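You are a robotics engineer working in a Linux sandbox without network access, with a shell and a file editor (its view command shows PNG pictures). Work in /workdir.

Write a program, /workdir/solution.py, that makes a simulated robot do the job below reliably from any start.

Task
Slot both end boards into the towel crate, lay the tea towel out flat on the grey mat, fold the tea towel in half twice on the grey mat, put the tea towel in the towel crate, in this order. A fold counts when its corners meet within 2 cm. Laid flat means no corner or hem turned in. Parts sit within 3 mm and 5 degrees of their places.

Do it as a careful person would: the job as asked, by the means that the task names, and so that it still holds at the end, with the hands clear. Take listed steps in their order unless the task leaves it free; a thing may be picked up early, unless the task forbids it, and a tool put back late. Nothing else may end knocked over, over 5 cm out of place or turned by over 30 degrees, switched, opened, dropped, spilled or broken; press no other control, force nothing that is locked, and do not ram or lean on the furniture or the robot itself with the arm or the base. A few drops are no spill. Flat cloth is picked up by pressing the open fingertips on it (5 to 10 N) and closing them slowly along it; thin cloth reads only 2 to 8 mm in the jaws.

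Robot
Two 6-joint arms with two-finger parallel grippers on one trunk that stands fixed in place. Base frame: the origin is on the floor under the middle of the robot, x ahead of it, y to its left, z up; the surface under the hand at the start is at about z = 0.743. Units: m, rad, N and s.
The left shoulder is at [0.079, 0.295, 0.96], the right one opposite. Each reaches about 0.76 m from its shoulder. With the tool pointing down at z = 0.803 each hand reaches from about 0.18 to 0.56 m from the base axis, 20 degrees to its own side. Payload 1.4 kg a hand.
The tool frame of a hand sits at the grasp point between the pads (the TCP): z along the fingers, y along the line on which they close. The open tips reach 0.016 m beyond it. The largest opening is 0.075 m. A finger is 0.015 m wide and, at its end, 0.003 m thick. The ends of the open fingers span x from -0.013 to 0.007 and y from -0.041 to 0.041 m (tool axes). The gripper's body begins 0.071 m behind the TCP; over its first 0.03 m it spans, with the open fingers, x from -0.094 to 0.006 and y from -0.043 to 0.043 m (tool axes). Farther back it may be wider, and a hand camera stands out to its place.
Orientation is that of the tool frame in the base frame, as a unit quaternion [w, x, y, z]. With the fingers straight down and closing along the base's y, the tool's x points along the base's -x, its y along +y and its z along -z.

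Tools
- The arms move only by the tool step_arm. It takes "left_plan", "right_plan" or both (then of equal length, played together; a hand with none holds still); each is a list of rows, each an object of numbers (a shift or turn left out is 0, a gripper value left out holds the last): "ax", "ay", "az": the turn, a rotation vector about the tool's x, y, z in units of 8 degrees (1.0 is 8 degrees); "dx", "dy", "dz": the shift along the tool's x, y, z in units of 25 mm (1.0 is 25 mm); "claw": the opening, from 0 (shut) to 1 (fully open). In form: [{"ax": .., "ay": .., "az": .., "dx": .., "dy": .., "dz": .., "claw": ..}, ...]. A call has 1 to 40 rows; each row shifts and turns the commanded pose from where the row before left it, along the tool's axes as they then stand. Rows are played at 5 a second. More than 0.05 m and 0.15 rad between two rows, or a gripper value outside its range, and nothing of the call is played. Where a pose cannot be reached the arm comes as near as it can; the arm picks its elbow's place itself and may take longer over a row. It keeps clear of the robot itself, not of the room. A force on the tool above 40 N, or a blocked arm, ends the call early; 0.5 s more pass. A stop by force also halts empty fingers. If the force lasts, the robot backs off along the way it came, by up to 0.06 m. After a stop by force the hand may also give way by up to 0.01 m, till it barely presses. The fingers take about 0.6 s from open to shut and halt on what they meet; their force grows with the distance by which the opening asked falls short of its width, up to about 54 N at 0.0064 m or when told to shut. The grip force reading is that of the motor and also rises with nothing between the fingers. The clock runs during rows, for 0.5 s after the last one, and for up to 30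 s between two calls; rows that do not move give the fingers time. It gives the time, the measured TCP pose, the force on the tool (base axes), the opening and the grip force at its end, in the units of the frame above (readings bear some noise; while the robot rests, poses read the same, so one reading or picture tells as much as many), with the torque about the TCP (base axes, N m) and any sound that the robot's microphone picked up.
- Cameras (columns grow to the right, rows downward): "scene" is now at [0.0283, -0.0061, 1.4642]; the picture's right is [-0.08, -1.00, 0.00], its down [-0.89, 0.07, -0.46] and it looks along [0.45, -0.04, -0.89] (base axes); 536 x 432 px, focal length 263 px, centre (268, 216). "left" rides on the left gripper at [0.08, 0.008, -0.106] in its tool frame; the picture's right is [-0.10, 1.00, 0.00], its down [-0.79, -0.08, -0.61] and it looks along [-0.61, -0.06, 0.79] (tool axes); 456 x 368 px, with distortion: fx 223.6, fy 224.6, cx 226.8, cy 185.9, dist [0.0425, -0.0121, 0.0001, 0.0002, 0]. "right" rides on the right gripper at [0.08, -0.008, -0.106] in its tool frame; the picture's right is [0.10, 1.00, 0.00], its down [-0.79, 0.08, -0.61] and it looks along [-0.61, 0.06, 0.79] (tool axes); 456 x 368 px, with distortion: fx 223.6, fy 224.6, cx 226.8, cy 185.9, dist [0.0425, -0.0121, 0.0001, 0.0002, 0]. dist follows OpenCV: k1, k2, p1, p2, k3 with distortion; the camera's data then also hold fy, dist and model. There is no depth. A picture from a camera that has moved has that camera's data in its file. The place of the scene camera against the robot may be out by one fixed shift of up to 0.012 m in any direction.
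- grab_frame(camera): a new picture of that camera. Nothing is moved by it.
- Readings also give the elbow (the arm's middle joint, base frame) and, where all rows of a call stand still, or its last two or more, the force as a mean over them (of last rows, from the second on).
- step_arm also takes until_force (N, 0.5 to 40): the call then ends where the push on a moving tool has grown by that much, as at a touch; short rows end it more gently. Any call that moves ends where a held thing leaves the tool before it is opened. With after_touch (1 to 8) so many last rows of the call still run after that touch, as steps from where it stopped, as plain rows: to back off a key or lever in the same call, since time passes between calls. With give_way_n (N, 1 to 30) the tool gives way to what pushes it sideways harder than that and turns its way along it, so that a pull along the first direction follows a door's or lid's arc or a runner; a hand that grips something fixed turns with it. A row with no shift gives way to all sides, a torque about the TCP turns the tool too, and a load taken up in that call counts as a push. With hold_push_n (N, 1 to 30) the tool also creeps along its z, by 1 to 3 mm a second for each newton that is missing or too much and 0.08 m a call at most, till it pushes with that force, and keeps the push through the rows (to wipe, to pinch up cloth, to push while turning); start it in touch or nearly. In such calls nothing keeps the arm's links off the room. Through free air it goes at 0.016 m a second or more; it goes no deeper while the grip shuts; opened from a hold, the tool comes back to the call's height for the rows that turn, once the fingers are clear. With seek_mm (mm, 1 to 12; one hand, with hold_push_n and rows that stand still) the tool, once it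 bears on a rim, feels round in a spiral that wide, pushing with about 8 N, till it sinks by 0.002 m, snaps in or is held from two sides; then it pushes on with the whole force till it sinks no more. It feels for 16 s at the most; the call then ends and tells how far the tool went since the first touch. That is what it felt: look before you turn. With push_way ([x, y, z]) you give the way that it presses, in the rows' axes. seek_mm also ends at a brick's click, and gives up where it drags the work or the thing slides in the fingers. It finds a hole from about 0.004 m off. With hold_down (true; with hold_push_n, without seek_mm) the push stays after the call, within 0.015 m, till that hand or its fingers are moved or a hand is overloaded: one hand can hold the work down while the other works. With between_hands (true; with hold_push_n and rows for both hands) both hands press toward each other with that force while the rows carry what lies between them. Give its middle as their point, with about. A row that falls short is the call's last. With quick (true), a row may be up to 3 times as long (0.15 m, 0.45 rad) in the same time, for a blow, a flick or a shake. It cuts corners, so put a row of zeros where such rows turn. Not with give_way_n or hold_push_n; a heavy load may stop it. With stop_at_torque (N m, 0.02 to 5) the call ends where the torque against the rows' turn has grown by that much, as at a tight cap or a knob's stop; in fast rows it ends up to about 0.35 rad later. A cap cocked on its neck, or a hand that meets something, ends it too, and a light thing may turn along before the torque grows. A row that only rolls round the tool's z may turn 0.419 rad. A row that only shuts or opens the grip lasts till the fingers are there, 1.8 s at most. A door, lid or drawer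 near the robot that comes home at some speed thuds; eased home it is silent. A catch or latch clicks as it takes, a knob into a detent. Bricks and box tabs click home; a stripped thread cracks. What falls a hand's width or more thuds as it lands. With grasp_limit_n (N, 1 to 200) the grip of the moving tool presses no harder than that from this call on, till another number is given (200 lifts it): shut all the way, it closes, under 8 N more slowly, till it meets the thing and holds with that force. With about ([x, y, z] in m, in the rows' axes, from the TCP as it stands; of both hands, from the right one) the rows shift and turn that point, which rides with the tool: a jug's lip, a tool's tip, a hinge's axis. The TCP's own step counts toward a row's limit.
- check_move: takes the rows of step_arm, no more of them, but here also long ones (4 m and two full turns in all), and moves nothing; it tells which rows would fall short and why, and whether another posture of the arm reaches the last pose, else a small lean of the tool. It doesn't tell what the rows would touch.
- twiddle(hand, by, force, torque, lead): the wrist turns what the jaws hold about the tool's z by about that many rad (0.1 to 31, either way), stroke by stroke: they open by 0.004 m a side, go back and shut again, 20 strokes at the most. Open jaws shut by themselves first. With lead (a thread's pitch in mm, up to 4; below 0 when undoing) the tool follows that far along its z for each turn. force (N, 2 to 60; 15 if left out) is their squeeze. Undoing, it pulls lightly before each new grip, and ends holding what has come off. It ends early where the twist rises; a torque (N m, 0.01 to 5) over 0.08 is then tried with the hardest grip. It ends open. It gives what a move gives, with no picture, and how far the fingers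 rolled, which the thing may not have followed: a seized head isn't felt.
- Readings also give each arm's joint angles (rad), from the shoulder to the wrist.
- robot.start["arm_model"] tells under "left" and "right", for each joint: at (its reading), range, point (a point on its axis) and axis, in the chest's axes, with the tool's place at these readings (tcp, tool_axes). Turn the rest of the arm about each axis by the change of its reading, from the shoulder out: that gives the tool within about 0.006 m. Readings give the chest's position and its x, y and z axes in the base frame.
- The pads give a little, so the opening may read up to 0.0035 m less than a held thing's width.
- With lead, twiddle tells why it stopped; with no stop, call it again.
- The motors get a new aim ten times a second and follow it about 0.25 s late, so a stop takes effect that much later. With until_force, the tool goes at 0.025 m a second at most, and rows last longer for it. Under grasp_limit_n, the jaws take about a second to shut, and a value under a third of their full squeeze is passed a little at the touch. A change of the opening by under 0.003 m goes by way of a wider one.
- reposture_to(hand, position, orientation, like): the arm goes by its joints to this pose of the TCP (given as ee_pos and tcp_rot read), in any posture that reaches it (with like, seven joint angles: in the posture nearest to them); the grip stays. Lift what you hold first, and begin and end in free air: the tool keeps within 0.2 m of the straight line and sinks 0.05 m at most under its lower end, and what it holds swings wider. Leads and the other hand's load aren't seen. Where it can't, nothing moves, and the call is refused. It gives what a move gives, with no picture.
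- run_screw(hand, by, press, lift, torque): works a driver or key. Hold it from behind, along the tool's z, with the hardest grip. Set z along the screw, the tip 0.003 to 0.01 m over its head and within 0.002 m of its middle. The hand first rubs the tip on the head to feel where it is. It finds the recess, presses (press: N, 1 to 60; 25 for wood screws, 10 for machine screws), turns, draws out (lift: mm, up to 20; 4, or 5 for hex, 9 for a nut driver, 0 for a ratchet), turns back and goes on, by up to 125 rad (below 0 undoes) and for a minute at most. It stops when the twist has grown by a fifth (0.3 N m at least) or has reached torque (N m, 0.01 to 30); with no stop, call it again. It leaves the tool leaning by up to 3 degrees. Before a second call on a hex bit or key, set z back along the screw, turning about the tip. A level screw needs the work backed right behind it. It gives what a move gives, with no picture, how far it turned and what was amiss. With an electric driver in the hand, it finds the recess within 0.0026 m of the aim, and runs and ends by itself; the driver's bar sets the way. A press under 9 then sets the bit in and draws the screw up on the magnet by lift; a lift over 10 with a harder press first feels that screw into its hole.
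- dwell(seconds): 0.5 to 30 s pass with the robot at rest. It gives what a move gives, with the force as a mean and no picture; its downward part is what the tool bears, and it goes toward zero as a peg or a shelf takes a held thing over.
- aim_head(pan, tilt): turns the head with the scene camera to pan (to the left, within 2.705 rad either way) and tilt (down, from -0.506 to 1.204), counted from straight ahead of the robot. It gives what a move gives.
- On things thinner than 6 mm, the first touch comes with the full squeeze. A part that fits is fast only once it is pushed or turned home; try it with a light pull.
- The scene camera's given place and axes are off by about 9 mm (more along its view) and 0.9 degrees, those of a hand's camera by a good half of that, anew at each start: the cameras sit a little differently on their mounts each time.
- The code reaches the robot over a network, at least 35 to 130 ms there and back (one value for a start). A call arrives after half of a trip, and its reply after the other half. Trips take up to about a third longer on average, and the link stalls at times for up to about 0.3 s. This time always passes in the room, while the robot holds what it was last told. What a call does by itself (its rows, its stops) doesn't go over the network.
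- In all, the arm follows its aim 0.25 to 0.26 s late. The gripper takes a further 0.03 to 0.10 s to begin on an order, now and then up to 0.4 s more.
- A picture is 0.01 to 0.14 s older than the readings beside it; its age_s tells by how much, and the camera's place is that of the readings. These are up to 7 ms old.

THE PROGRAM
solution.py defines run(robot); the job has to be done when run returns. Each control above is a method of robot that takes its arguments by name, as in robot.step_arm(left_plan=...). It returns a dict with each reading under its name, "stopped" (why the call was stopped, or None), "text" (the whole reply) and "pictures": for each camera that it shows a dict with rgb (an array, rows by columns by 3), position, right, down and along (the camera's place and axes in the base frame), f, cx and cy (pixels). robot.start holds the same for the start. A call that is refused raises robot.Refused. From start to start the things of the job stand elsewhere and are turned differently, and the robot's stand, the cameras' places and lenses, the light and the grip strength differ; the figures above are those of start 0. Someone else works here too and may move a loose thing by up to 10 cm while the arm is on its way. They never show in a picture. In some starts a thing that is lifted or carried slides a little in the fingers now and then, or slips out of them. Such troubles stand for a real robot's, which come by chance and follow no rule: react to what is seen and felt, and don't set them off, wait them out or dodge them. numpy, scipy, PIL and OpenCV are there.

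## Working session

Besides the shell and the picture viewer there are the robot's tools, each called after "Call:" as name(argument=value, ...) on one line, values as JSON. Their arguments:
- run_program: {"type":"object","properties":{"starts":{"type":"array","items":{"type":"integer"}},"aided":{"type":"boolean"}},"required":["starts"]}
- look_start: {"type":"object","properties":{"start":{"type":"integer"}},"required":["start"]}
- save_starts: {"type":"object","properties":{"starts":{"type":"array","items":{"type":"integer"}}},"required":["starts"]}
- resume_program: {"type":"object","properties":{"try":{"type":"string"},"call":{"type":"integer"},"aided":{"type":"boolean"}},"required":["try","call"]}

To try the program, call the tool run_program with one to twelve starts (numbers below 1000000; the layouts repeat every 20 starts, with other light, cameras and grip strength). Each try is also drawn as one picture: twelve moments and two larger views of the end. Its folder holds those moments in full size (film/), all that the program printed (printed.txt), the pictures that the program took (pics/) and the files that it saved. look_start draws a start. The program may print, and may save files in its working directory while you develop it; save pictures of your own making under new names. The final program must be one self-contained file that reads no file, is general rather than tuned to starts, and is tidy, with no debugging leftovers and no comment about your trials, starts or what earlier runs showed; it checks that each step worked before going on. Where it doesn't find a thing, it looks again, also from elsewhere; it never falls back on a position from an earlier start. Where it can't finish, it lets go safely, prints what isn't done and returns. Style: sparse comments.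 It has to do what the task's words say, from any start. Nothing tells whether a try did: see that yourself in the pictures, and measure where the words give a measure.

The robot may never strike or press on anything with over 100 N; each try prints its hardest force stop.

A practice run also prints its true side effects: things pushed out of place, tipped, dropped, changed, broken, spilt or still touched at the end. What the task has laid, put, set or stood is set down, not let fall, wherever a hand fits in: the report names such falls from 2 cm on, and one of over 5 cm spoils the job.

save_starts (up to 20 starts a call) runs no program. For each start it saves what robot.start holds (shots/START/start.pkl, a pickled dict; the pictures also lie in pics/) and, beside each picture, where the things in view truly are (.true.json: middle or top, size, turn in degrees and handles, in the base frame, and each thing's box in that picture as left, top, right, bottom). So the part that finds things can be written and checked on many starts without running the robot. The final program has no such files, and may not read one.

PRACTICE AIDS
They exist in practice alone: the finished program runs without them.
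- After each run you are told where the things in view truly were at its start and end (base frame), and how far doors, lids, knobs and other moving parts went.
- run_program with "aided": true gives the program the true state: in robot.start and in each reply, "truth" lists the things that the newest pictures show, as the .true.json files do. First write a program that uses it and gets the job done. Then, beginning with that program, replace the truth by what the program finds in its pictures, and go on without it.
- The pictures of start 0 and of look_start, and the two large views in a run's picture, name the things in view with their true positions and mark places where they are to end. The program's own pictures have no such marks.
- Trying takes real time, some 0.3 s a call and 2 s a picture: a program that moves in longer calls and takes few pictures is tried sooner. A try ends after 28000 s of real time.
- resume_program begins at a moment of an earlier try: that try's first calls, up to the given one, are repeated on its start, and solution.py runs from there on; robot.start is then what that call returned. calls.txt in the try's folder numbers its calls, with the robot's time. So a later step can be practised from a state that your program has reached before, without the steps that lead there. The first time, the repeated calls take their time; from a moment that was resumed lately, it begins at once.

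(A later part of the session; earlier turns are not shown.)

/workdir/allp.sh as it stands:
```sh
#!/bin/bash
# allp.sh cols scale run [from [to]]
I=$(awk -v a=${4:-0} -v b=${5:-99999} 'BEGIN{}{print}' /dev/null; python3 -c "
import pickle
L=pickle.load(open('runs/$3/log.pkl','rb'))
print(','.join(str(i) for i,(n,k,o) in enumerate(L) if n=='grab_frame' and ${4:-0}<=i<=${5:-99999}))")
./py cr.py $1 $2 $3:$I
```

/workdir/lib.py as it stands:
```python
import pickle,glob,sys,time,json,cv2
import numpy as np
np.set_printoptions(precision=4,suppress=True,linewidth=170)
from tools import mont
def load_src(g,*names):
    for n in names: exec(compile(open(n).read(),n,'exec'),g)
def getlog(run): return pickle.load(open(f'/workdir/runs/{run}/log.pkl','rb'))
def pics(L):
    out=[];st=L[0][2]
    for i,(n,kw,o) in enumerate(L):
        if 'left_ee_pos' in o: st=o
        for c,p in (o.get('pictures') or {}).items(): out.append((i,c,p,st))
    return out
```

```bash
cd /workdir && cat src/g_spread.py src/e_outline.py
```

```text
# ---------------------------------------------------------------- laying the towel out

SKEW = -0.2


def corner_holds(corner, width, along=None):
    """Holds that pinch a corner along either hem or between them, the cheaper the nearer to a given way."""
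    holds = []
    for side in (-1, 0, 1):
        inward = level(heading(corner.inward) + side * np.pi / 4)
        aside = level(heading(corner.inward) - side * np.pi / 4) * (V['inset'] if side else 0.003)
        cost = 0.0 if along is None else 5 * (1 - inward @ along)
        holds.append(Hold(corner.point + inward * (V['margin'] + width) + aside, inward, width, corner, cost))
    return holds


def rough_holds(outline, rim_point):
    """Wide holds just inside a point of the rim, or on a corner there."""
    near = outline.points[np.linalg.norm(outline.points - rim_point, axis=1) < 0.06]
    mark = Corner(rim_point, unit(near.mean(0) - rim_point), 0.0)
    ways = [level(heading(mark.inward) + turned) for turned in np.arange(-2, 2) * np.pi / 4]
    holds = [Hold(rim_point + (0.024 + 0.01 * way @ mark.inward) * mark.inward + 0.03 * way, way, 0.06, mark, 1.3 - 0.3 * way @ mark.inward)
             for way in ways]
    for corner in outline.corners:
        if corner.quality > 0.4 and norm(corner.point - rim_point) < 0.04:
            holds += corner_holds(corner, V['width'])
    return holds


class Spreader:
    """Opens the towel by hanging it from ever better holds and drawing it over the mat."""

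    def __init__(self, hands):
        self.hands, self.world, self.body = hands, hands.world, hands.body
        self.middle = self.world.frames["mat"][:3, 3] + (0, 0.005, 0)
        self.chance = np.random.default_rng(0)

    def take_anywhere(self, outline):
        centre = outline.points.mean(0)
        best = None, np.inf
        for angle in np.arange(8) * np.pi / 4:
            point = outline.rim[(outline.rim @ level(angle)).argmax()]
            hand = HANDS[int(point[1] < 0)]
            holds, cost = self.hands.choose({hand: rough_holds(outline, point)})
            cost += 3 * abs(norm((point - self.body.arms[hand].base)[:2]) - 0.4) - 10 * norm(point - centre) + self.chance.random()
            best = min(best, (holds, cost), key=lambda option: option[1])
        if best[0] is None:
            raise Failed("the towel is out of reach")
        self.hands.pinch(best[0])
        return next(iter(best[0]))

    def take_outmost(self, hand, outline, points, angle):
        """Pinches the towel at that of these points which lies farthest toward a heading, or near it."""
        for turned in (0, 0.5, -0.5, 1, -1):
            holds, _ = self.hands.choose({hand: rough_holds(outline, points[(points @ level(angle + turned)).argmax()])})
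            if holds:
                return self.hands.pinch(holds)
            points = outline.rim
        raise Failed("the towel is out of reach")

    def trail(self, hand):
        """Hangs the towel from one hand and draws it over the mat; the other hand takes the corner that trails."""
        hands, side, y = self.hands, SIDE[hand], self.middle[1]
        start = hands.tip(hand)
        hands.carry({hand: [at(start, max(start[2], 0.9)), (0.46, start[1], 1.13), (0.5, y + side * 0.1, 1.23), (0.5, y - side * 0.03, 1.2)]},
                    {hand: downward(-side * 0.7)}, 0.22)
        hands.carry({hand: [(0.5, y - side * 0.03, 1.14), (0.46, y + side * 0.12, 1.02), (0.42, y + side * 0.27, 0.92),
                            (0.41, y + side * 0.38, 0.9)]}, {hand: downward()}, 0.15)
        for _ in range(3):
            outline, tip = hands.outline(), hands.tip(hand)
            tail = outline.rim[(outline.rim[:, 1] * side).argmin()]
            short = side * (y - tail[1])
            if short < 0.0 or abs(tip[1]) > 0.5:
                break
            hands.carry({hand: [tip + (0, side * (short + 0.04), 0)]}, {hand: downward()}, 0.12)
        self.take_outmost(OTHER[hand], outline, outline.rim, -side * np.pi / 2)

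    def hang(self):
        """Lifts the towel between both hands and draws it taut; returns its span."""
        hands, body = self.hands, self.body
        half = max(hands.span() / 2 - 0.003, 0.08)
        hands.swing({hand: np.array([0.46, self.middle[1] + SIDE[hand] * half, 1.1]) for hand in HANDS}, dict.fromkeys(HANDS, downward()))
        span = hands.tauten()
        if V['shake'] and span > 0.28:
            dev_look(self.world, 'unshaken')
            steps = ([(0, 0.07, 0), (0, 0.07, 0), (0, 0.005, 0), (0, 0.005, 0)] * 3 if V['shake'] == 1
                     else [(0, 0.04, 0), *[(0.06, 0.04, 0.03), (0, 0.04, 0), (-0.06, 0.04, -0.03)] * 3, (0, 0.04, 0), (0, 0.04, 0)]) + [(0, 0, 0)] * 2
            body.step({hand: [(hands.eased(hand, shifted(body.aim(hand), (x, -SIDE[hand] * y, z))), None) for x, y, z in steps] for hand in HANDS}, quick=True)
            span = hands.tauten()
            dev_look(self.world, 'shaken')
        return span

    def drape(self, x, y):
        """Lays the towel that hangs from both hands over the mat, so that they end at x."""
        half = min(self.hands.span(), 0.46) / 2
        goals = {hand: Hold((x, y + SIDE[hand] * half), level(0), 0) for hand in HANDS}
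        for goal in goals.values():
            goal.rotation = downward()
        toward = x < self.middle[0]
        self.hands.lay(goals, laying(level(np.pi * toward), TOWEL[1] - 0.02, 0.08 if toward else x - 0.51))

    def take_neighbour(self, hand):
        """Lets go, and pinches the corner at the end of the long hem that runs from the other hand."""
        hands = self.hands
        released, held = (at(hands.tip(which), CLOTH_Z) for which in (hand, OTHER[hand]))
        hands.let_go([hand])
        self.body.park([hand])
        outline = hands.outline()
        corners = [corner.point for corner in outline.corners
                   if corner.quality > 0.3 and corner.point[0] > released[0] + 0.1 and norm(corner.point - held) > 0.31]
        note('neighbours', [(mm(c.point), round(c.quality, 2), round(norm(c.point - held), 2)) for c in outline.corners])
        self.take_outmost(hand, outline, np.array(corners) if corners else outline.rim, 0.46 * SIDE[hand])

    def open_up(self, outline):
        """From any heap to a towel that lies about open."""
        hands, hand = self.hands, self.take_anywhere(outline)
        for _ in range(4):
            self.trail(hand)
            if self.hang() > 0.36:
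                self.drape(0.3, self.middle[1] + 0.03)
                self.take_neighbour(hand)
                if 0.3 < self.hang() < TOWEL[0]:
                    self.drape(0.59, self.middle[1])
                    hands.let_go(HANDS)
                    return
                hand = OTHER[hand]
            self.body.jaws({hand: OPENING})
            self.body.park([hand])
            hand = OTHER[hand]
        raise Failed("the towel does not come open")

    def hem_holds(self, sheet, hem):
        """The best holds of both hands on the ends of a hem, and their cost."""
        options = []
        for left, right in (hem, hem[::-1]):
            along = unit(right.point - left.point)
            ends = {"left": (left, unit(along + V['kind'] * 9 * left.inward)), "right": (right, unit(-along + V['kind'] * 9 * right.inward))}
            if along[1] < 0.3:
                options.append(self.hands.choose({hand: corner_holds(corner, V['width'], way) if corner.quality > 0.2
                                                  else rough_holds(sheet.outline, corner.point) for hand, (corner, way) in ends.items()}))
        return min(options, key=lambda option: option[1])

    def relay(self, sheet):
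        """Takes a long hem by its corners and lays the towel down anew, the same face up."""
        hands, options = self.hands, []
        for hem in sheet.sides[::2]:
            holds, cost = self.hem_holds(sheet, hem)
            if holds:
                left, right = (holds[hand].mark.point for hand in HANDS)
                toward = np.cross(left - right, UP) @ (sheet.centre - left) > 0
                options.append((0.3 * cost - min(corner.quality for corner in hem) - 0.4 * toward + 0.3 * self.chance.random(), toward, holds))
        if not options:
            return self.open_up(sheet.outline)
        _, toward, holds = min(options, key=lambda option: option[0])
        note('relay', toward)
        hands.pinch(holds)
        way = level(SKEW + np.pi * toward)
        goals = conveying(holds, self.middle + ((-0.015, 0, 0) if toward else (-0.025, 0.014, 0)) + way * TOWEL[1] / 2, np.pi / 2 + SKEW)
        if min(hold.mark.quality for hold in holds.values()) > 0.5:
            slack = TOWEL[0] - norm(holds["left"].mark.point - holds["right"].mark.point)
            for hand, goal in goals.items():
                goal.point += SIDE[hand] * np.clip(slack, 0, 0.04) / 2 * level(np.pi / 2 + SKEW)
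        goals = hands.choose({hand: [goal] for hand, goal in goals.items()})[0] or goals
        hands.lay(goals, laying(way, TOWEL[1] - 0.01, 0.14 if toward else 0.05))
        hands.unpinch(goals)

    def smooth(self, sheet):
        """Strokes the corners of an open towel out to where they belong."""
        hands = self.hands
        points = np.array([corner.point for corner in sheet.corners])
        along, across = unit(points[1] + points[2] - points[0] - points[3]), unit(points[2] + points[3] - points[0] - points[1])
        along = unit(along - 0.3 * across * (along @ across))
        across = unit(across - along * (along @ across))
        places = points.mean(0) + np.array([(-1, -1), (1, -1), (1, 1), (-1, 1)]) * (TOWEL / 2 + 0.004) @ [along, across]
        for hem in ((0, 1), (2, 3)):
            ends = dict(zip(HANDS, sorted(hem, key=lambda number: -points[number, 1])))
            shifts = {hand: places[number] - points[number] for hand, number in ends.items()}
            corners = {hand: sheet.corners[number] for hand, number in ends.items()}
            holds, _ = hands.choose({hand: [Hold(corner.point + 0.022 * corner.inward, level(heading(corner.inward) + turned), 0.004, corner, even=True)
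                                            for turned in np.arange(4) * np.pi / 4] for hand, corner in corners.items()})
            note('smooth', {h: mm(s[:2]) for h, s in shifts.items()}, bool(holds))
            if holds and max(map(norm, shifts.values())) > 0.01:
                hands.stroke(holds, shifts)

    def put_down(self):
        """Lays whatever is held on the mat and lets go."""
        hands = self.hands
        held = [hand for hand in HANDS if hands.holds(hand)]
        if len(held) == 1 and hands.tip(held[0])[2] > 0.8:
            hand = held[0]
            self.body.park([OTHER[hand]])
            line = np.linspace((0.45, self.middle[1] - SIDE[hand] * 0.05, 1.05), (0.36, self.middle[1] + SIDE[hand] * 0.17, 0.77), 4)
            hands.carry({hand: line}, {hand: downward()})
        elif held and hands.tip(held[0])[2] > 0.8:
            self.drape(0.32, self.middle[1])
        if held:
            hands.let_go(held)


# ---------------------------------------------------------------- seeing the towel

CLOTH_Z = MAT_Z + 0.002
STRIPE = 0.0375


class Corner:
    """A corner of the towel's outline, with the way along its middle into the cloth."""

    def __init__(self, point, inward, quality):
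        self.point, self.inward, self.quality = point, inward, quality


class Outline:
    """The towel in a chart: its area, its rim and those corners at which two hems meet."""

    def __init__(self, chart):
        self.chart, rgb = chart, chart.rgb
        red = reddish(rgb) & chart.seen
        warmth = rgb[..., 0] / (rgb[..., 2] + 1)
        light = ((rgb[..., 0] > 145) & (warmth > 0.87) | (rgb[..., 0] > 70) & (warmth > 1.02)) & ~wooden(rgb)
        mask = (red | light) & chart.seen & morph(red, cv2.MORPH_DILATE, 0.034 / chart.step)
        mask = ndimage.binary_fill_holes(morph(mask, cv2.MORPH_CLOSE, 0.005 / chart.step))
        labels, count = ndimage.label(morph(mask, cv2.MORPH_OPEN, 1))
        stripes = ndimage.sum(red, labels, np.arange(count + 1)) * chart.step ** 2
        self.mask = (labels > 0) & (stripes > max(1e-4, 0.05 * stripes[1:].max(initial=0)))[labels]
        self.points = chart.points[self.mask]
        self.area = len(self.points) * chart.step ** 2
        self.clear = ~morph(np.pad(~chart.seen[1:-1, 1:-1], 1, constant_values=True), cv2.MORPH_DILATE, 3)
        self.loops = [loop[:, 0, ::-1] for loop in cv2.findContours(self.mask.astype(np.uint8), cv2.RETR_EXTERNAL, cv2.CHAIN_APPROX_NONE)[0]]
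        self.rim = chart.point(np.concatenate([np.zeros((0, 2)), *(loop[self.clear[tuple(loop.T)]] for loop in self.loops)]))
        self.redness = np.log((rgb[..., 0] + 4) / (rgb[..., 1] + 4))
        self.corners = [corner for loop in self.loops for corner in self.corners_of(loop)]

    def weave(self, point, radius):
        """The direction of the stripes round a point, times four, as a complex number that is 1 long where they agree."""
        offsets = (self.points - point)[:, :2]
        near = np.linalg.norm(offsets, axis=1) < radius
        if near.sum() < 20:
            return 0j
        redness = self.redness[self.mask][near]
        angles = np.linspace(0, np.pi, 24, endpoint=False)
        waves = np.exp(2j * np.pi / STRIPE * offsets[near] @ np.array([np.cos(angles), np.sin(angles)]))
        power = np.abs((redness - redness.mean()) @ waves) ** 4 + 1e-12
        return power @ np.exp(4j * angles) / power.sum()

    def edge(self, point, inward, reach=0.04):
        """The rim near a point, as met by one who comes along inward."""
        offsets = self.points - point
        near = (np.abs(offsets @ np.cross(UP, inward)) < 0.012) & (np.abs(offsets @ inward) < reach)
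        if not near.any():
            raise Failed("the towel is no longer where it was seen")
        return Corner(point + inward * (offsets[near] @ inward).min(), inward, 0.0)

    def corners_of(self, loop):
        points = ndimage.gaussian_filter1d(self.chart.point(loop), 1.0, axis=0, mode="wrap")
        run = np.r_[0, np.cumsum(np.linalg.norm(np.diff(points, axis=0), axis=1))]
        even = np.searchsorted(run, np.arange(0, run[-1], 0.002))
        points, clear = points[even], self.clear[tuple(loop[even].T)]
        if len(points) < 60:
            return
        ahead, behind = np.roll(points, -12, 0) - points, points - np.roll(points, 12, 0)
        bend = -np.arctan2(np.cross(behind, ahead)[:, 2], (behind * ahead).sum(1)) * np.sign(cv2.contourArea(np.float32(loop[:, ::-1]), True))
        for index in np.nonzero((bend > 0.9) & (bend == ndimage.maximum_filter1d(bend, 21, mode="wrap")))[0]:
            if not clear[np.arange(index - 14, index + 15) % len(points)].all():
                continue
            sides = [(index + way * np.arange(4, 22)) % len(points) for way in (1, -1)]
            sides = [points[side[clear[side]]] for side in sides]
            ways = [np.linalg.svd(side - side.mean(0))[2][0] for side in sides]
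            ways = [way * np.sign(way @ (side[-1] - side[0])) for way, side in zip(ways, sides)]
            if abs(ways[0] @ ways[1]) > 0.5:
                continue
            along = np.linalg.lstsq(np.c_[ways[0], -ways[1]], sides[1].mean(0) - sides[0].mean(0), rcond=None)[0][0]
            tip, inward = sides[0].mean(0) + along * ways[0], unit(ways[0] + ways[1])
            weave = self.weave(tip + 0.035 * inward, 0.048)
            twist = abs(np.angle(-weave * np.exp(-4j * heading(inward)))) / 4
            faults = np.array([ways[0] @ ways[1] / 0.35, twist / 0.2, norm(tip - points[index]) / 0.012, max(0.45 - abs(weave), 0) / 0.3])
            quality = float(np.exp(-faults @ faults))
            if quality > 0.1:
                yield Corner(tip, inward, quality)


class Sheet:
    """An outline taken as a rectangle: its corners in turn, the first two on a long side."""

    def __init__(self, outline):
        self.outline, self.centre, self.corners = outline, outline.points.mean(0), []
        box = cv2.boxPoints(cv2.minAreaRect(np.float32(outline.points[:, :2])))
        box = np.roll(box, int(norm(box[1] - box[0]) < norm(box[2] - box[1])), 0)
        for before, point, after in zip(np.roll(box, 1, 0), box, np.roll(box, -1, 0)):
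            inward = at(unit(unit(before - point) + unit(after - point)), 0)
            outmost = Corner(outline.points[(outline.points @ inward).argmin()], inward, 0.0)
            found = [corner for corner in outline.corners if corner.inward @ inward > 0.8 and norm(corner.point - outmost.point) < 0.04]
            self.corners.append(max([outmost, *found], key=lambda corner: corner.quality))
        self.sides = list(zip(self.corners, self.corners[1:] + self.corners[:1]))
        self.lengths = np.array([norm(a.point - b.point) for a, b in self.sides]).reshape(2, 2)
        self.share = outline.area / TOWEL.prod()
        self.square = min(corner.quality for corner in self.corners)
```

```bash
cd /workdir && cat src/a_core.py src/b_motion.py
```

```text
"""Slots two end boards into a crate, then spreads, folds and stows a tea towel."""
import copy
import itertools
import re

import cv2
import numpy as np
from scipy import ndimage, optimize
from scipy.spatial.transform import Rotation

HANDS = ("left", "right")
SIDE = {"left": 1.0, "right": -1.0}
OTHER = {"left": "right", "right": "left"}
UP = np.array([0.0, 0.0, 1.0])
TIP = 0.016
PLATFORM = np.array([0.156, 0.83])


class Failed(Exception):
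    """A step could not be done."""


# ---------------------------------------------------------------- geometry

def unit(v):
    v = np.asarray(v, float)
    return v / max(np.linalg.norm(v), 1e-12)


def norm(v):
    return float(np.linalg.norm(v))


def turn(vector):
    return cv2.Rodrigues(np.asarray(vector, float))[0]


def turn_vector(matrix):
    return Rotation.from_matrix(matrix).as_rotvec()


def wrap(angle, period=2 * np.pi):
    return (angle + period / 2) % period - period / 2


def heading(v):
    return float(np.arctan2(v[1], v[0]))


def level(angle):
    return np.array([np.cos(angle), np.sin(angle), 0.0])


def at(xy, z):
    return np.array([xy[0], xy[1], z], float)


def pose(position, rotation=np.eye(3)):
    matrix = np.eye(4)
    matrix[:3, :3] = rotation
    matrix[:3, 3] = position
    return matrix


def inverse(frame):
    return pose(-frame[:3, :3].T @ frame[:3, 3], frame[:3, :3].T)


def apply(frame, points):
    return np.asarray(points, float) @ frame[:3, :3].T + frame[:3, 3]


def shifted(frame, by):
    return pose(frame[:3, 3] + by, frame[:3, :3])


def nudged(frame, by):
    """A frame shifted and turned about its own origin along the outer axes."""
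    return pose(frame[:3, 3] + by[:3], turn(by[3:6]) @ frame[:3, :3])


def blend(a, b, share):
    spin = turn_vector(a[:3, :3].T @ b[:3, :3])
    return pose(a[:3, 3] + share * (b[:3, 3] - a[:3, 3]), a[:3, :3] @ turn(share * spin))


def gap(a, b):
    return norm(a[:3, 3] - b[:3, 3]), norm(turn_vector(a[:3, :3].T @ b[:3, :3]))


def downward(yaw=0.0, lean=0.0, toward=None):
    """Fingers down, the camera looking along yaw; the tips then swing by lean toward a heading."""
    swing = np.cross(level(yaw if toward is None else toward), UP)
    return turn(lean * swing) @ turn(yaw * UP) @ np.diag([-1.0, 1.0, -1.0])


# ---------------------------------------------------------------- kinematics

class Arm:
    """Closed-form inverse kinematics: a swivel, three joints in one plane, a side swing and a roll."""

    def __init__(self, model, chest):
        self.used = [i for i, axis in enumerate(model["axis"]) if norm(axis) > 0.5]
        self.rest = np.array(model["at"])[self.used]
        self.range = np.array(model["range"])[self.used]
        self.points = points = apply(chest, np.array(model["point"])[self.used])
        self.axes = axes = np.array([chest[:3, :3] @ unit(model["axis"][i]) for i in self.used])
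        self.tool = chest @ pose(model["tcp"], Rotation.from_matrix(np.array(model["tool_axes"]).T).as_matrix())
        self.base = points[0]
        wrist = points[5] + axes[5] * ((points[4] - points[5]) @ axes[5])
        self.wrist = apply(inverse(self.tool), wrist)
        out = level(heading(wrist - self.base))
        self.shoulder = np.array([(points[1] - self.base) @ out, points[1, 2]])
        self.links = [norm(points[2] - points[1]), norm(points[3] - points[2]), norm(wrist - points[3])]
        across = np.cross(UP, out)
        swing = unit(np.cross(wrist - points[3], across))
        self.signs = np.sign([axes[0] @ UP, *(axes[1:4] @ across), axes[4] @ swing, axes[5] @ self.tool[:3, 2]])
        self.zero = self.rest - self.signs * self.angles(self.tool)

    def angles(self, tool):
        wrist = apply(tool, self.wrist)
        swivel = heading(wrist - self.base)
        out = level(swivel)
        across = np.array([-out[1], out[0], 0.0])
        pointing = tool[:3, 2]
        pitch = np.arctan2(pointing @ out, pointing[2])
        reach = np.array([(wrist - self.base) @ out, wrist[2]]) - self.shoulder
        reach -= self.links[2] * np.array([np.sin(pitch), np.cos(pitch)])
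        upper, fore = self.links[:2]
        cosine = np.clip((reach @ reach - upper ** 2 - fore ** 2) / (2 * upper * fore), -0.999, 0.987)
        elbow = np.arccos(cosine)
        lift = np.arctan2(*reach) - np.arctan2(fore * np.sin(elbow), upper + fore * cosine)
        swing = UP * np.sin(pitch) - out * np.cos(pitch)
        roll = np.arctan2(tool[:3, 1] @ swing, -tool[:3, 0] @ swing)
        return np.array([swivel, lift, elbow, pitch - lift - elbow, np.arcsin(np.clip(pointing @ across, -1, 1)), roll])

    def joints(self, tool):
        middle = self.range.mean(1)
        return middle + wrap(self.zero + self.signs * self.angles(tool) - middle)

    def room(self, tool):
        """How far (rad) a pose stays from the ends of the joints; below zero it is out of reach."""
        joints = self.joints(tool)
        return float(min((joints - self.range[:, 0]).min(), (self.range[:, 1] - joints).min(), (joints[2] - 0.41) / 1.7))

    def nearest(self, tool):
        """The pose itself, or one close to it that the joints allow."""
        return tool if self.room(tool) > 0.01 else self.forward(self.joints(tool).clip(self.range[:, 0] + 0.01, self.range[:, 1] - 0.01))

    def chain(self, joints):
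        """The places and axes of the joints, and the pose of the tool."""
        frame, points, axes = np.eye(4), [], []
        for point, axis, angle in zip(self.points, self.axes, joints - self.rest):
            points.append(apply(frame, point))
            axes.append(frame[:3, :3] @ axis)
            spin = turn(axis * angle)
            frame = frame @ pose(point - spin @ point, spin)
        return np.array(points), np.array(axes), frame @ self.tool

    def forward(self, joints):
        return self.chain(joints)[2]

    def balls(self, tool, width):
        """Balls (x, y, z, radius) that cover the hand and then the forearm."""
        joints = self.chain(self.joints(tool))[0]
        hand = np.array([(0, 0, 0, 0.014 + 0.4 * width), (-0.02, 0, -0.04, 0.033 + 0.4 * width), (-0.044, 0, -0.085, 0.055),
                         (-0.044, 0, -0.135, 0.048), (0.035, 0, -0.12, 0.025), (0.087, 0, -0.113, 0.03)])
        centres = np.vstack([apply(tool, hand[:, :3]), joints[4], np.linspace(joints[3], joints[2], 5)])
        return np.c_[centres, np.r_[hand[:, 3], np.full(6, 0.057)]]

    def off_trunk(self, tool, width):
        """How far the arm stays from the robot's mast, its platform and the arm's own column."""
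        balls = self.balls(tool, width)
        mast = np.linalg.norm(np.maximum(np.abs(balls[:, :2]) - (0.145, 0.07), 0), axis=1) - np.minimum(balls[:, 3], 0.045)
        above = np.maximum(balls[:7, 2] - self.shoulder[1], 0)
        column = np.linalg.norm(np.c_[balls[:7, :2] - self.base[:2], above], axis=1) - balls[:7, 3] - 0.075
        fingers = apply(tool, [(x, side * (width / 2 + 0.027), TIP) for x in (-0.094, 0.007) for side in (-1, 1)])
        balls = np.vstack([balls[2:], np.c_[fingers, np.zeros(4)]])
        beyond = balls[:, [0, 2]] - PLATFORM
        platform = np.linalg.norm(np.maximum(beyond, 0), axis=1) + np.minimum(beyond.max(1), 0) - balls[:, 3]
        return float(min(mast.min(), column.min(), platform.min()))

    def bearing(self, point):
        return heading(np.asarray(point)[:2] - self.base[:2])


def apart(balls, others):
    """The gap between two sets of balls; leading axes broadcast."""
    a, b = balls[..., :, None, :], others[..., None, :, :]
    return (np.linalg.norm(a[..., :3] - b[..., :3], axis=-1) - a[..., 3] - b[..., 3]).min((-1, -2))


class Drift:
    """A Kalman filter for how far a hand lies from its readings: tool, joint zeros, sag and arm base."""

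    def __init__(self, arm, wrist=(0.0, 0.0)):
        self.arm = arm
        self.settled = False
        self.values = np.r_[-0.0007, 0, -0.0018, np.zeros(6), wrist, 0, np.radians([-1.2, -0.6, -1.9, -5.7]), 0.002, 0, -0.003, 0, -0.015, 0]
        spread = np.r_[0.0006, 0.0006, 0.0015, np.radians([0.4, 0.4, 0.4, 0.7, 0.7, 0.7, 2, 2, 2, 1, 1, 1, 1.5]),
                       0.014, 0.012, 0.003, 0.006, 0.006, 0.015]
        self.doubt = np.diag(spread ** 2)
        self.noise = np.diag(np.r_[np.full(3, 0.0007), np.full(3, 0.002)] ** 2)

    def slopes(self, told):
        points, axes, _ = self.arm.chain(self.arm.joints(told))
        swings = np.c_[np.cross(axes, told[:3, 3] - points), axes].T
        levers = np.cross(axes, apply(told, (-0.044, 0, -0.1)) - points)[:, 2]
        base = np.eye(6)
        base[:3, 3:] = np.cross(np.eye(3), told[:3, 3] - self.arm.base).T
        return np.hstack([np.kron(np.eye(2), told[:3, :3]), swings, (swings * levers)[:, 1:5], base])

    def true(self, told):
        return nudged(told, self.slopes(told) @ self.values)

    def told(self, true):
        guess = nudged(true, -self.slopes(true) @ self.values)
        return nudged(true, -self.slopes(guess) @ self.values)

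    def covariance(self, told):
        slopes = self.slopes(told)
        return slopes @ self.doubt @ slopes.T + self.noise

    def learn(self, told, change, left_over):
        """Takes in that the hand was found off by change, with that covariance left over."""
        before = self.covariance(told)
        gain = self.doubt @ self.slopes(told).T @ np.linalg.inv(before)
        self.values = self.values + gain @ change
        self.doubt = self.doubt - gain @ (before - left_over) @ gain.T


# ---------------------------------------------------------------- pictures

class View:
    """A picture, freed of lens distortion, with the pose of its camera."""

    def __init__(self, picture):
        self.lens = np.array([[picture["f"], 0, picture["cx"] - 0.5],
                              [0, picture.get("fy", picture["f"]), picture["cy"] - 0.5], [0, 0, 1.0]])
        self.rgb = np.ascontiguousarray(picture["rgb"], np.uint8)
        if picture.get("dist") is not None:
            size = self.rgb.shape[1::-1]
            maps = cv2.initUndistortRectifyMap(self.lens, np.array(picture["dist"], float), None, self.lens, size, cv2.CV_32FC1)
            self.rgb = cv2.remap(self.rgb, *maps, cv2.INTER_CUBIC, borderMode=cv2.BORDER_REPLICATE)
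        axes = np.array([picture["right"], picture["down"], picture["along"]]).T
        self.told = pose(picture["position"], Rotation.from_matrix(axes).as_matrix())
        self.pose = self.told
        self.smooth = cv2.GaussianBlur(self.rgb.astype(np.float32), (0, 0), 0.7)
        self.hidden = np.zeros(self.rgb.shape[:2], np.uint8)
        self.agreement = 0.0

    def project(self, points, camera=None):
        local = apply(inverse(self.pose if camera is None else camera), points)
        return (local / np.maximum(local[..., 2:], 1e-3)) @ self.lens[:2].T

    def rays(self, pixels, camera=None):
        pixels = np.asarray(pixels, float)
        local = np.concatenate([pixels, np.ones_like(pixels[..., :1])], -1) @ np.linalg.inv(self.lens).T
        return local @ (self.pose if camera is None else camera)[:3, :3].T

    def on_level(self, pixels, z, camera=None):
        origin = (self.pose if camera is None else camera)[:3, 3]
        rays = self.rays(pixels, camera)
        return origin + rays * (z - origin[2]) / np.minimum(rays[..., 2:], -1e-3)


# ---------------------------------------------------------------- motion

OPENING = 0.075
EMPTY = 0.0008
CRUISE = 0.92
ROW_KEYS = ("dx", "dy", "dz", "ax", "ay", "az")
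ROW_UNITS = np.repeat([0.025, np.radians(8)], 3)


class Halted(Failed):
    """A move ended before its last row."""


def row_between(a, b):
    step = inverse(a) @ b
    return dict(zip(ROW_KEYS, (np.r_[step[:3, 3], turn_vector(step[:3, :3])] / ROW_UNITS).round(5).tolist()))


def row_step(row):
    values = ROW_UNITS * [row.get(key, 0.0) for key in ROW_KEYS]
    return pose(values[:3], turn(values[3:]))


def subdivided(tracks, longest):
    """Puts in rows wherever a step of a hand shifts or turns farther than one row may."""
    finer = {hand: track[:1] for hand, track in tracks.items()}
    for legs in zip(*(zip(track, track[1:]) for track in tracks.values())):
        count = int(max(max(gap(a[0], b[0]) / longest) for a, b in legs)) + 1
        for track, ((a, _), (b, width)) in zip(finer.values(), legs):
            track += [(blend(a, b, part / count), width) for part in range(1, count + 1)]
    return finer


def paced(paths, speed, spin):
    """Resamples the hands' paths together into one pose a row."""
    legs = max(map(len, paths.values())) - 1
    paths = {hand: path + path[-1:] * (legs + 1 - len(path)) for hand, path in paths.items()}
    seconds = [max(max(np.divide(gap(*path[leg:leg + 2]), (speed, spin))) for path in paths.values()) + 1e-6 for leg in range(legs)]
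    clock = np.r_[0, np.cumsum(seconds)]
    places = np.interp(np.linspace(0, clock[-1], int(5 * clock[-1]) + 2)[1:], clock, np.arange(legs + 1)).clip(0, legs - 1e-9)
    return {hand: [blend(*path[int(place):int(place) + 2], place % 1) for place in places] for hand, path in paths.items()}


class Body:
    """The robot, moved through true poses in the base frame."""

    def __init__(self, robot):
        self.robot = robot
        self.state = robot.start
        chest = pose(self.state["chest position"], np.array(self.state["chest axes"]).T)
        self.arms = {hand: Arm(robot.start["arm_model"][hand], chest) for hand in HANDS}
        self.drift = {hand: Drift(arm) for hand, arm in self.arms.items()}
        self.command = {hand: self.told(hand) for hand in HANDS}

    def told(self, hand):
        w, x, y, z = self.state[hand + "_tcp_rot"]
        return pose(self.state[hand + "_ee_pos"], Rotation.from_quat([x, y, z, w]).as_matrix())

    def tool(self, hand):
        return self.drift[hand].true(self.told(hand))

    def aim(self, hand):
        return self.drift[hand].true(self.command[hand])

    def width(self, hand):
        return self.state[hand + "_grip_width"]

    def force(self, hand):
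        return np.array(self.state[hand + "_wrist_force"])

    def look(self, camera):
        return View(self.robot.grab_frame(camera=camera)["pictures"][camera])

    def play(self, rows, **options):
        """Plays rows of step_arm and returns why they ended early, if they did."""
        try:
            self.state = self.robot.step_arm(**{hand + "_plan": plan for hand, plan in rows.items()}, **options)
        except self.robot.Refused as refusal:
            raise Failed(f"a move was refused: {refusal}") from refusal
        reason = self.state["stopped"] or next((f"{key}: {self.state[key]}" for key in self.state if "out of reach" in key), None)
        for hand, plan in rows.items():
            self.command[hand] = self.told(hand) if reason else np.linalg.multi_dot([self.command[hand], *map(row_step, plan)])
        return reason

    def jaws(self, widths, **options):
        self.play({hand: [{"claw": width / OPENING}, {}] for hand, width in widths.items()}, **options)

    def step(self, tracks, **options):
        """Plays one row for each pose and opening (None keeps it) of the hands' tracks."""
        tracks = {hand: [(self.arms[hand].nearest(self.drift[hand].told(tool)), width) for tool, width in track] for hand, track in tracks.items()}
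        longest = np.array([0.048, 0.145]) * (3 if options.get("quick") else 1)
        while any(tracks.values()):
            tracks = subdivided({hand: [(self.command[hand], None), *track] for hand, track in tracks.items()}, longest)
            rows = {hand: [row_between(last, told) | ({} if width is None else {"claw": float(np.clip(width / OPENING, 0, 1))})
                           for (last, _), (told, width) in zip(track, track[1:41])] for hand, track in tracks.items()}
            holding = [hand for hand in HANDS if EMPTY < self.width(hand) < 0.02 and self.state[hand + "_grip_force"] > 10]
            reason = self.play(rows, **options)
            if reason and ("left the tool" not in reason or any(self.width(hand) < EMPTY for hand in holding)):
                raise Halted(reason)
            played = int(re.search(r"\d+", f"{reason} 40")[0])
            tracks = {hand: track[1 + max(played, 1):] for hand, track in tracks.items()}

    def follow(self, paths, speed=0.2, spin=0.6, width=None, **options):
        """Leads the hands together through their lists of poses."""
        paths = paced({hand: [self.aim(hand), *path] for hand, path in paths.items()}, speed, spin)
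        widths = width if isinstance(width, dict) else dict.fromkeys(paths, width)
        self.step({hand: [(tool, widths[hand]) for tool in path] for hand, path in paths.items()}, **options)

    def move(self, hand, *path, **options):
        self.follow({hand: path}, **options)

    def sink(self, hand, push):
        """How far below a surface the command must lie for the soft arm to push with that force."""
        return 0.003 + 0.0042 * push * norm((self.told(hand)[:3, 3] - self.arms[hand].base)[:2])

    def astray(self, hand):
        """How far, sideways, the hand has come to rest from its command."""
        return at((self.told(hand) - self.command[hand])[:3, 3], 0.0)

    def room(self, hand, tool):
        return self.arms[hand].room(self.drift[hand].told(tool))

    def off_trunk(self, hand, tool, width=0.0):
        return self.arms[hand].off_trunk(self.drift[hand].told(tool), width)

    def in_reach(self, hand, goal, about=(0, 0, 0)):
        """The pose, leaned about a point of the tool as far as the arm's reach or the trunk demands."""
        arm, point = self.arms[hand], apply(goal, about)
        swing = np.cross(level(arm.bearing(point)), UP)
        found = []
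        for lean in np.radians([*range(0, -27 * int(point[0] < 0.35), -3), *range(0, 110, 2)]):
            rotation = turn(lean * swing) @ goal[:3, :3]
            leaned = pose(point - rotation @ about, rotation)
            if arm.room(leaned) > 0 and self.room(hand, leaned) > 0.08:
                found.append((self.off_trunk(hand, leaned, self.width(hand)), leaned))
                if found[-1][0] > 0.01 or len(found) > 9:
                    break
        if not found:
            raise Failed(f"the {hand} hand cannot reach {point.round(2)}")
        return max(found, key=lambda option: option[0])[1]

    def risen(self, hand, tool):
        return self.in_reach(hand, shifted(tool, UP * (CRUISE - tool[2, 3]))) if tool[2, 3] < CRUISE else tool

    def waiting(self, hand, swivel=0.0):
        angle = SIDE[hand] * swivel
        return pose(at(self.arms[hand].base + 0.29 * level(angle), 0.97), downward(angle))

    def route(self, hand, *stops):
        """Joint-wise from stop to stop, kept at the cruising height."""
        arm = self.arms[hand]
        joints = [arm.joints(stop) for stop in stops]
        between = [arm.forward(q) for a, b in zip(joints, joints[1:]) for q in np.linspace(a, b, 12 // (len(stops) - 1) + 1)[1:]]
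        return [self.risen(hand, tool) if tool[2, 3] < CRUISE - 0.01 else tool for tool in between]

    def between_arms(self, paths):
        """The least gap between the arms along paths of equal length."""
        return float(apart(*(np.array([self.arms[hand].balls(tool, self.width(hand)) for tool in paths.get(hand, [self.tool(hand)])])
                             for hand in HANDS)).min())

    def clearance(self, paths):
        trunk = min(self.off_trunk(hand, tool, self.width(hand)) for hand, path in paths.items() for tool in path)
        return min(trunk, self.between_arms(paths) - 0.008)

    def aloft(self, tools):
        """Poses at the cruising height over these, moved aside where the arms would meet there."""
        for aside in (0.0, 0.03, 0.06, 0.09):
            risen = {hand: self.risen(hand, shifted(tool, (0, SIDE[hand] * aside, 0))) for hand, tool in tools.items()}
            if self.between_arms({hand: [tool] for hand, tool in risen.items()}) > 0.04:
                break
        return risen

    def travel(self, goals, width=None, speed=0.22):
        """Up, across and down to the goals, by the first way that keeps the arms clear."""
        starts, ends = self.aloft({hand: self.aim(hand) for hand in goals}), self.aloft(goals)
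        enough = min(0.015, self.clearance({hand: [starts[hand], ends[hand]] for hand in goals}) - 0.004)
        ways = []
        for detours, late in itertools.product(((), HANDS[:1], HANDS[1:], HANDS), (None, *HANDS)):
            paths = {}
            for hand in goals:
                route = self.route(hand, starts[hand], *[self.waiting(hand)] * (hand in detours), ends[hand])
                paths[hand] = [starts[hand]] * 8 + route if hand == late else [starts[hand]] + route + route[-1:] * 7
            ways.append((self.clearance(paths), paths))
            if ways[-1][0] > enough:
                break
        room, paths = max(ways, key=lambda way: way[0])
        if room < enough - 0.02:
            raise Failed("the arms have no clear way")
        self.follow({hand: path + [goals[hand]] for hand, path in paths.items()}, speed=speed, spin=0.68, width=width)

    def park(self, hands=HANDS):
        goals = {hand: self.waiting(hand, 1.1) for hand in hands}
        goals = {hand: goal for hand, goal in goals.items() if gap(self.tool(hand), goal)[0] > 0.06}
        if goals:
            self.travel(goals)
```

```bash
cd /workdir && cat src/z_dev.py mkall mkres build.py last.sh; cat tmp/x5.py; cat tmp/t40.py
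```

```text
import pickle as _pickle, time as _time, traceback as _tb
class _Spy:
    def __init__(s, robot):
        s.r=robot; s.start=robot.start; s.Refused=robot.Refused; s.log=[('start',{},robot.start)]; s.n=0; s.time=0; s.truth=robot.start.get('truth')
        if 'arm_model' not in s.start: s.start['arm_model']=_ARM_MODEL
    def __getattr__(s, name):
        def call(**kw):
            out=getattr(s.r,name)(**kw); s.n+=1
            s.log.append((name,kw,{k:v for k,v in out.items() if k!='text' or out['stopped'] or 'sound' in out['text'] or len(kw)>2}))
            s.time=out.get('time',s.time)
            if 'truth' in out: s.truth=out['truth']
            return out
        return call
_run=run
import builtins as _bi
_LINES=[]
def print(*a):
    _LINES.append(' '.join(str(x) for x in a))
def note(*a):
    print(f'[{SPY.n} {SPY.time:.0f}s]',*[np.round(np.asarray(x,float),4).tolist() if isinstance(x,(np.ndarray,float,np.floating)) else x for x in a])
def run(robot):
    global SPY
    SPY=_Spy(robot); t=_time.time(); c=_time.process_time()
    try: _run(SPY)
    except Exception: print('CRASH',_tb.format_exc()[-600:])
    _pickle.dump(SPY.log,open('log.pkl','wb'))
    _pickle.dump(_CAL,open('cals.pkl','wb'))
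    open('out.txt','w').write('\n'.join(_LINES)+'\n')
    for l in _LINES:
        if l.startswith(('CRASH','Not done','Done','!')): _bi.print(l)
    _bi.print('wall',round(_time.time()-t),'cpu',round(_time.process_time()-c))
def mm(a): return np.int32(np.round(np.array(a)*1000)).tolist()
def true_frame(w):
    m=w.frames['mat']; h=heading(m[:3,0]); return m@pose([0,0,0],turn(UP*(wrap(h,np.pi/2)-h)))@pose([-.445,.07,-.74])
def towel_truth(w):
    for n,kw,o in SPY.log[::-1]:
        for t in o.get('truth',[]):
            if t['name']=='tea towel': return apply(true_frame(w),t['own_corners']),t['lies_open']
    return np.zeros((4,3)),0
def seed(): return int(abs(SPY.start['pictures']['scene']['rgb'].astype(int).sum()))
_CAL={}
def _keep(name):
    f=getattr(World,name)
    def g(w,*a,**k):
        v=f(w,*a,**k)
        _CAL[SPY.n]=dict(pose=v.pose,frames=dict(w.frames),head=w.head,mount=dict(w.mount),command=dict(w.body.command),drift={h:(d.values,d.doubt) for h,d in w.body.drift.items()})
        return v
    setattr(World,name,g)
_keep('overview'); _keep('peek')
def restore(w,c):
    A=np.array
    w.frames={k:A(v) for k,v in c['frames'].items()}; w.head=A(c['head']); w.mount={k:A(v) for k,v in c['mount'].items()}
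    for h,(v,d) in c['drift'].items(): D=w.body.drift[h]; D.values=A(v); D.doubt=A(d); D.settled=True; w.body.command[h]=A(c['command'][h])
def truth_of(name):
    return [(mm(t.get('centre',t.get('top'))),t.get('yaw'),t.get('tilt')) for t in SPY.truth or [] if t['name']==name]
def nearest_corner(w,p):
    d=np.linalg.norm((towel_truth(w)[0]-p)[:,:2],axis=1); return 'c%d:%d'%(d.argmin(),1000*d.min())
def dev_look(w,t,cam='scene'):
    w.overview() if cam=='scene' else w.peek(cam) if cam else None
    c,o=towel_truth(w); note(t,mm(c),o)
#!/bin/bash
cd /workdir; ./mk $(ls src/[e-w]_*.py) "$@"
#!/usr/bin/env python3
# usage: mkres tmp/xN.py run:call ...   (embeds the calibrations of those moments)
import sys,pickle,subprocess,numpy as np
def L(x):
    if isinstance(x,dict): return {k:L(v) for k,v in x.items()}
    if isinstance(x,(tuple,list)): return [L(v) for v in x]
    return x.tolist() if isinstance(x,np.ndarray) else x
out=[]
for a in sys.argv[2:]:
    r,n=a.split(':'); n=int(n); C=pickle.load(open(f'runs/{r}/cals.pkl','rb')); log=pickle.load(open(f'runs/{r}/log.pkl','rb'))
    st=[o for _,_,o in log[:n+1] if 'left_ee_pos' in o][-1]
    out.append((st['time'],L(C[n]),{k:L(v) for k,v in st.items() if k not in('pictures','truth','text','arm_model')}))
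open('tmp/_res.py','w').write('\n_RES='+repr(out)+'''
def resumed(robot):
    st=robot.dwell(seconds=.5)
    for k,v in st.items(): robot.start.setdefault(k,v)
    _,c,_=min(_RES,key=lambda r:abs(r[0]-st['time']))
    b=Body(robot); b.state=st; w=World(b); restore(w,c); return b,w
''')
subprocess.run(['./mkall','tmp/_res.py',sys.argv[1]])
import sys,pickle
parts=sys.argv[1:]
s=''.join(open(p).read() for p in parts)
if any('z_dev' in p for p in parts):
    s+='\n_ARM_MODEL='+repr(pickle.load(open('shots/0/start.pkl','rb'))['arm_model'])+'\n'
open('solution.py','w').write(s)
compile(s,'solution.py','exec')
#!/bin/bash
cd /workdir; r=$(ls runs | tail -1); echo $r; grep '^\[' runs/$r/out.txt | tail -n +${2:-4} | cut -c1-200; ./allp.sh 5 .85 $r ${1:-18}

def run(robot):
    b=Body(robot); w=World(b); w.survey(); w.calibrate(); J=Joiner(w)
    rng=np.random.default_rng(seed()); pick=lambda *a:float(rng.choice(a))
    if rng.random()<.3:
        def topple():
            del J.set_down; note('TOPPLE')
            goal=max((J.spot()@s for s in (np.eye(4),HALF_TURN)),key=lambda f:b.room(J.hand,f@J.grip))
            J.carry(shifted(goal,UP*.015)); J.bring(shifted(goal@pose((0,0,0),turn((pick(-.5,.5),0,0))),-UP*.003),speed=.03); b.jaws({J.hand:.07}); J.release(J.hand)
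        J.set_down=topple
    for _ in range(10):
        try:
            if J.advance(): print('! BOARDS DONE',round(SPY.time)); break
        except Failed as e:
            note('failed',e)
            try: J.put_down()
            except Failed as e: note('failed again',e); b.jaws({h:.075 for h in HANDS}); J.hand=None
    H=Hands(w); S=Spreader(H); F=Folder(H)
    def both(t): w.peek('left'); dev_look(w,t,'right')
    def sheet(t):
        b.park(); sh=Sheet(H.outline()); dev_look(w,'%s %.2f %s %s'%(t,sh.share,[round(c.quality,1) for c in sh.corners],mm(sh.lengths.T.ravel())),None); return sh
    relays=0; smoothed=False
    while SPY.time<640:
        try:
            sh=sheet('look')
            V.update(width=pick(.032,.042),margin=pick(.008,.014),kind=pick(0,0,1),shake=pick(0,1,2),press=pick(4,8),sweep=pick(0,.03),crease=pick(.04,.06),order=pick(0,1),edge=pick(.006,-.008)); V['tilt']=.08*(V['edge']<0)
            good=sh.square>.3 and sh.share>.86 or relays>2 and sh.share>.9
            if good and not smoothed: note('VAR press',V['press']); smoothed=True; S.smooth(sh)
            elif good:
                note('VAR',{k:V[k] for k in('order','crease','sweep','edge')}); relays=0; smoothed=False
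                if V['order']: F.fold(sh,sh.sides[::2],.45,.014,np.array([-.8,-.65,-.5,.5,.65,.8]))
                else: F.fold(sh,sh.sides[1::2],.3,.014,np.array([-.55,-.65]))
                both('laid'); sh=sheet('FOLD1')
                way,_=F.fold(sh,sh.sides[::2],.3 if V['order'] else .45,.02,np.linspace(-1.4,1.4,9))
                both('laid'); sh=sheet('FOLD2')
                F.stow(sh,max(sh.sides,key=lambda s:(s[0].point+s[1].point)@way)); w.peek('right'); sheet('STOWED')
            elif sh.share>.62:
                note('VAR',{k:V[k] for k in('width','margin','kind','press')}); relays+=1; smoothed=False; S.relay(sh); both('RELAID')
            else: note('VAR shake',V['shake']); S.open_up(sh.outline)
        except Failed as e:
            note('failed',e)
            try: S.put_down()
            except Failed as e: note('failed again',e); b.jaws({h:.05 for h in HANDS})
    b.park(); w.overview()
import pickle,sys,numpy as np
for r in sys.argv[1:]:
    L=pickle.load(open(f'runs/{r}/log.pkl','rb')); print(r)
    for i,(n,kw,o) in enumerate(L):
        for t in o.get('truth',[]):
            if t['name']=='tea towel' and n=='grab_frame': print(i,kw['camera'],np.int32(np.array(t['own_corners'])*1000).tolist())
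```

```bash
cd /workdir && ls runs | tail -8; ./py tmp/t40.py 037_start1 034_start1 2>&1 | cut -c1-150; cat runs/037_start1/out.txt | cut -c1-220; cat allp.sh cr.py tipcr.py
```

```text
030_start1
031_start1
032_start1
033_start6
034_start1
035_start1
036_start1
037_start1
037_start1
2 scene [[314, 186, 741], [617, 129, 744], [531, -298, 744], [230, -238, 747]]
4 left [[314, 186, 741], [617, 129, 744], [531, -298, 744], [230, -238, 747]]
5 right [[314, 186, 741], [617, 129, 744], [531, -298, 744], [230, -238, 747]]
14 scene [[551, 190, 777], [549, 185, 776], [690, -223, 809], [688, -213, 785]]
15 left [[557, 192, 777], [555, 187, 777], [682, -225, 811], [678, -217, 785]]
16 right [[558, 192, 777], [556, 186, 777], [677, -227, 812], [668, -220, 785]]
18 left [[457, 162, 754], [468, 162, 749], [589, -253, 746], [592, -246, 744]]
19 right [[457, 162, 754], [468, 162, 749], [589, -253, 746], [592, -247, 744]]
21 left [[388, 141, 751], [392, 137, 750], [520, -278, 746], [530, -270, 744]]
22 right [[388, 141, 751], [392, 137, 750], [520, -278, 746], [530, -270, 744]]
26 scene [[389, 141, 752], [392, 137, 750], [520, -277, 745], [530, -269, 744]]
28 right [[389, 141, 752], [392, 137, 750], [520, -277, 745], [530, -269, 744]]
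32 right [[389, 139, 754], [396, 133, 749], [501, -237, 777], [512, -242, 772]]
34 right [[389, 139, 753], [396, 133, 749], [404, 76, 772], [417, 73, 769]]
36 right [[389, 139, 754], [395, 133, 749], [409, 89, 764], [416, 87, 764]]
38 right [[389, 139, 754], [395, 133, 750], [398, 125, 767], [402, 117, 769]]
40 right [[389, 139, 754], [396, 133, 750], [386, 142, 762], [402, 127, 761]]
42 right [[389, 139, 754], [396, 133, 749], [384, 145, 757], [402, 128, 759]]
44 scene [[389, 139, 754], [396, 133, 749], [384, 145, 757], [402, 128, 759]]
46 right [[389, 139, 754], [396, 133, 749], [384, 145, 757], [402, 128, 759]]
50 right [[389, 140, 754], [396, 134, 749], [384, 145, 757], [409, 121, 760]]
52 scene [[465, 72, 899], [475, 57, 910], [462, 81, 896], [468, 83, 932]]
55 scene [[642, -540, 889], [624, -549, 899], [652, -541, 890], [642, -556, 925]]
59 right [[465, -527, 764], [452, -538, 750], [473, -521, 764], [437, -539, 765]]
61 scene [[465, -527, 764], [452, -538, 750], [473, -521, 764], [437, -539, 765]]
034_start1
2 scene [[314, 186, 741], [617, 129, 744], [531, -298, 744], [230, -238, 747]]
4 left [[314, 186, 741], [617, 129, 744], [531, -298, 744], [230, -238, 747]]
5 right [[314, 186, 741], [617, 129, 744], [531, -298, 744], [230, -238, 747]]
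11 scene [[481, 184, 781], [472, 180, 791], [603, -223, 767], [587, -226, 772]]
15 left [[388, 163, 754], [385, 150, 746], [521, -249, 745], [515, -251, 744]]
16 right [[388, 163, 754], [385, 150, 746], [521, -249, 745], [515, -251, 744]]
18 scene [[388, 163, 754], [385, 150, 746], [521, -249, 745], [515, -251, 744]]
20 right [[388, 163, 754], [385, 150, 746], [521, -249, 745], [515, -251, 744]]
22 right [[388, 163, 754], [385, 150, 746], [521, -249, 745], [515, -251, 744]]
26 right [[388, 162, 754], [386, 149, 746], [499, -221, 778], [494, -221, 775]]
28 scene [[388, 162, 754], [386, 149, 746], [457, -62, 900], [453, -62, 895]]
29 right [[388, 162, 754], [386, 149, 746], [457, -62, 900], [453, -61, 894]]
31 scene [[388, 162, 754], [386, 149, 746], [412, 99, 770], [406, 95, 764]]
32 right [[388, 162, 754], [386, 149, 746], [412, 99, 770], [406, 95, 764]]
34 right [[388, 162, 754], [386, 149, 746], [413, 103, 766], [408, 99, 760]]
36 right [[388, 163, 753], [385, 149, 746], [411, 124, 774], [403, 120, 774]]
38 right [[388, 163, 753], [385, 149, 745], [396, 166, 769], [395, 147, 768]]
40 right [[388, 163, 753], [385, 149, 745], [396, 166, 769], [395, 150, 765]]
42 right [[388, 163, 752], [385, 149, 745], [396, 167, 769], [395, 158, 771]]
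44 right [[388, 163, 753], [385, 149, 745], [393, 172, 763], [389, 167, 771]]
46 right [[388, 163, 753], [385, 149, 745], [395, 170, 764], [393, 164, 771]]
47 right [[388, 163, 753], [385, 149, 745], [395, 170, 764], [393, 164, 771]]
49 scene [[388, 163, 753], [385, 149, 745], [395, 170, 764], [393, 164, 771]]
! 2 start 1.03 [433, 439, 307, 310] [[-215, -155, -3], [-219, 153, 0], [216, 154, 0], [217, -153, 3]] spread 533
[8 503s] pinch {'left': ([469, 151], -10, 0.045, 0.0, 'c0:124', 0.0014), 'right': ([388, -246], 169, 0.045, 0.0, 'c2:113', 0.0022)}
[12 507s] taut 0.0125 0.4005
[14 509s] hanging [[552, 199, 777], [550, 194, 776], [693, -214, 809], [691, -204, 785]] 0.14
[18 512s] skimmed [[458, 170, 754], [469, 171, 749], [592, -244, 746], [595, -237, 744]] 0.32
[21 514s] laid [[389, 149, 751], [393, 145, 750], [523, -269, 746], [533, -261, 744]] 0.5
! 26 FOLD1 0.51 [424, 438, 157, 147] [[219, -5, 4], [214, -3, 2], [-219, -2, -3], [-214, 10, -4]] spread 438
[30 534s] pinch {'right': ([451, -225], 106, 0.07, 0.0, 'c2:67', 0.0031)}
[32 535s] scooped 421 0
[33 540s] goal [353, 80, 743] [353, 79, 766] 4
[36 542s] release [[390, 147, 754], [396, 141, 749], [410, 97, 764], [417, 95, 764]] 0.25
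[38 543s] release [[390, 147, 754], [396, 141, 750], [399, 133, 767], [403, 125, 769]] 0.26
[40 545s] release [[390, 147, 754], [397, 141, 750], [387, 150, 762], [403, 135, 761]] 0.26
[42 547s] release [[390, 147, 754], [397, 141, 749], [385, 153, 757], [403, 136, 759]] 0.26
! 44 FOLD2 0.26 [204, 225, 162, 141] [[4, -3, -1], [-4, 2, -6], [11, -5, 2], [-11, 6, 4]] spread 25
[48 563s] pinch {'right': ([393, -13], 106, 0.07, 0.0, 'c3:201', 0.0051)}
[50 564s] scooped 420 0
[52 568s] lifted [[467, 81, 899], [477, 66, 910], [464, 90, 896], [470, 92, 932]] 0.07
[55 574s] hanging [[646, -531, 889], [628, -540, 899], [656, -532, 890], [646, -547, 925]] 0.09
! 61 STOWED 0.27 [210, 236, 137, 161] [[8, -4, 3], [-5, 7, -11], [17, -10, 3], [-20, 7, 4]] spread 40
#!/bin/bash
# allp.sh cols scale run [from [to]]
I=$(awk -v a=${4:-0} -v b=${5:-99999} 'BEGIN{}{print}' /dev/null; python3 -c "
import pickle
L=pickle.load(open('runs/$3/log.pkl','rb'))
print(','.join(str(i) for i,(n,k,o) in enumerate(L) if n=='grab_frame' and ${4:-0}<=i<=${5:-99999}))")
./py cr.py $1 $2 $3:$I
# usage: cr.py cols scale run:i,j,k ...  (cropped montage)
from lib import *
ims=[];lab=[]
for a in sys.argv[3:]:
    run,I=a.split(':'); D={p[0]:p for p in pics(getlog(run))}
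    for i in map(int,I.split(',')):
        im=D[i][2]['rgb']; ims.append(im[30:280,60:400] if D[i][1]!='scene' else im[90:340,100:440]); lab.append(run.split('start')[1]+':'+str(i))
mont(ims,'tmp/v.png',int(sys.argv[1]),float(sys.argv[2]),lab)
from lib import *
ims=[];lab=[]
for a in sys.argv[3:]:
    run,I=a.split(':'); D={p[0]:p for p in pics(getlog(run))}
    for i in map(int,I.split(',')):
        ims.append(D[i][2]['rgb'][85:205,140:320]); lab.append(str(i))
mont(ims,'tmp/v.png',int(sys.argv[1]),float(sys.argv[2]),lab)
```

```bash
cd /workdir && ./py cr.py 4 1.3 037_start1:28,32,34,36,38,40,42,44,46,50,59,61
```

```text
(no output)
```

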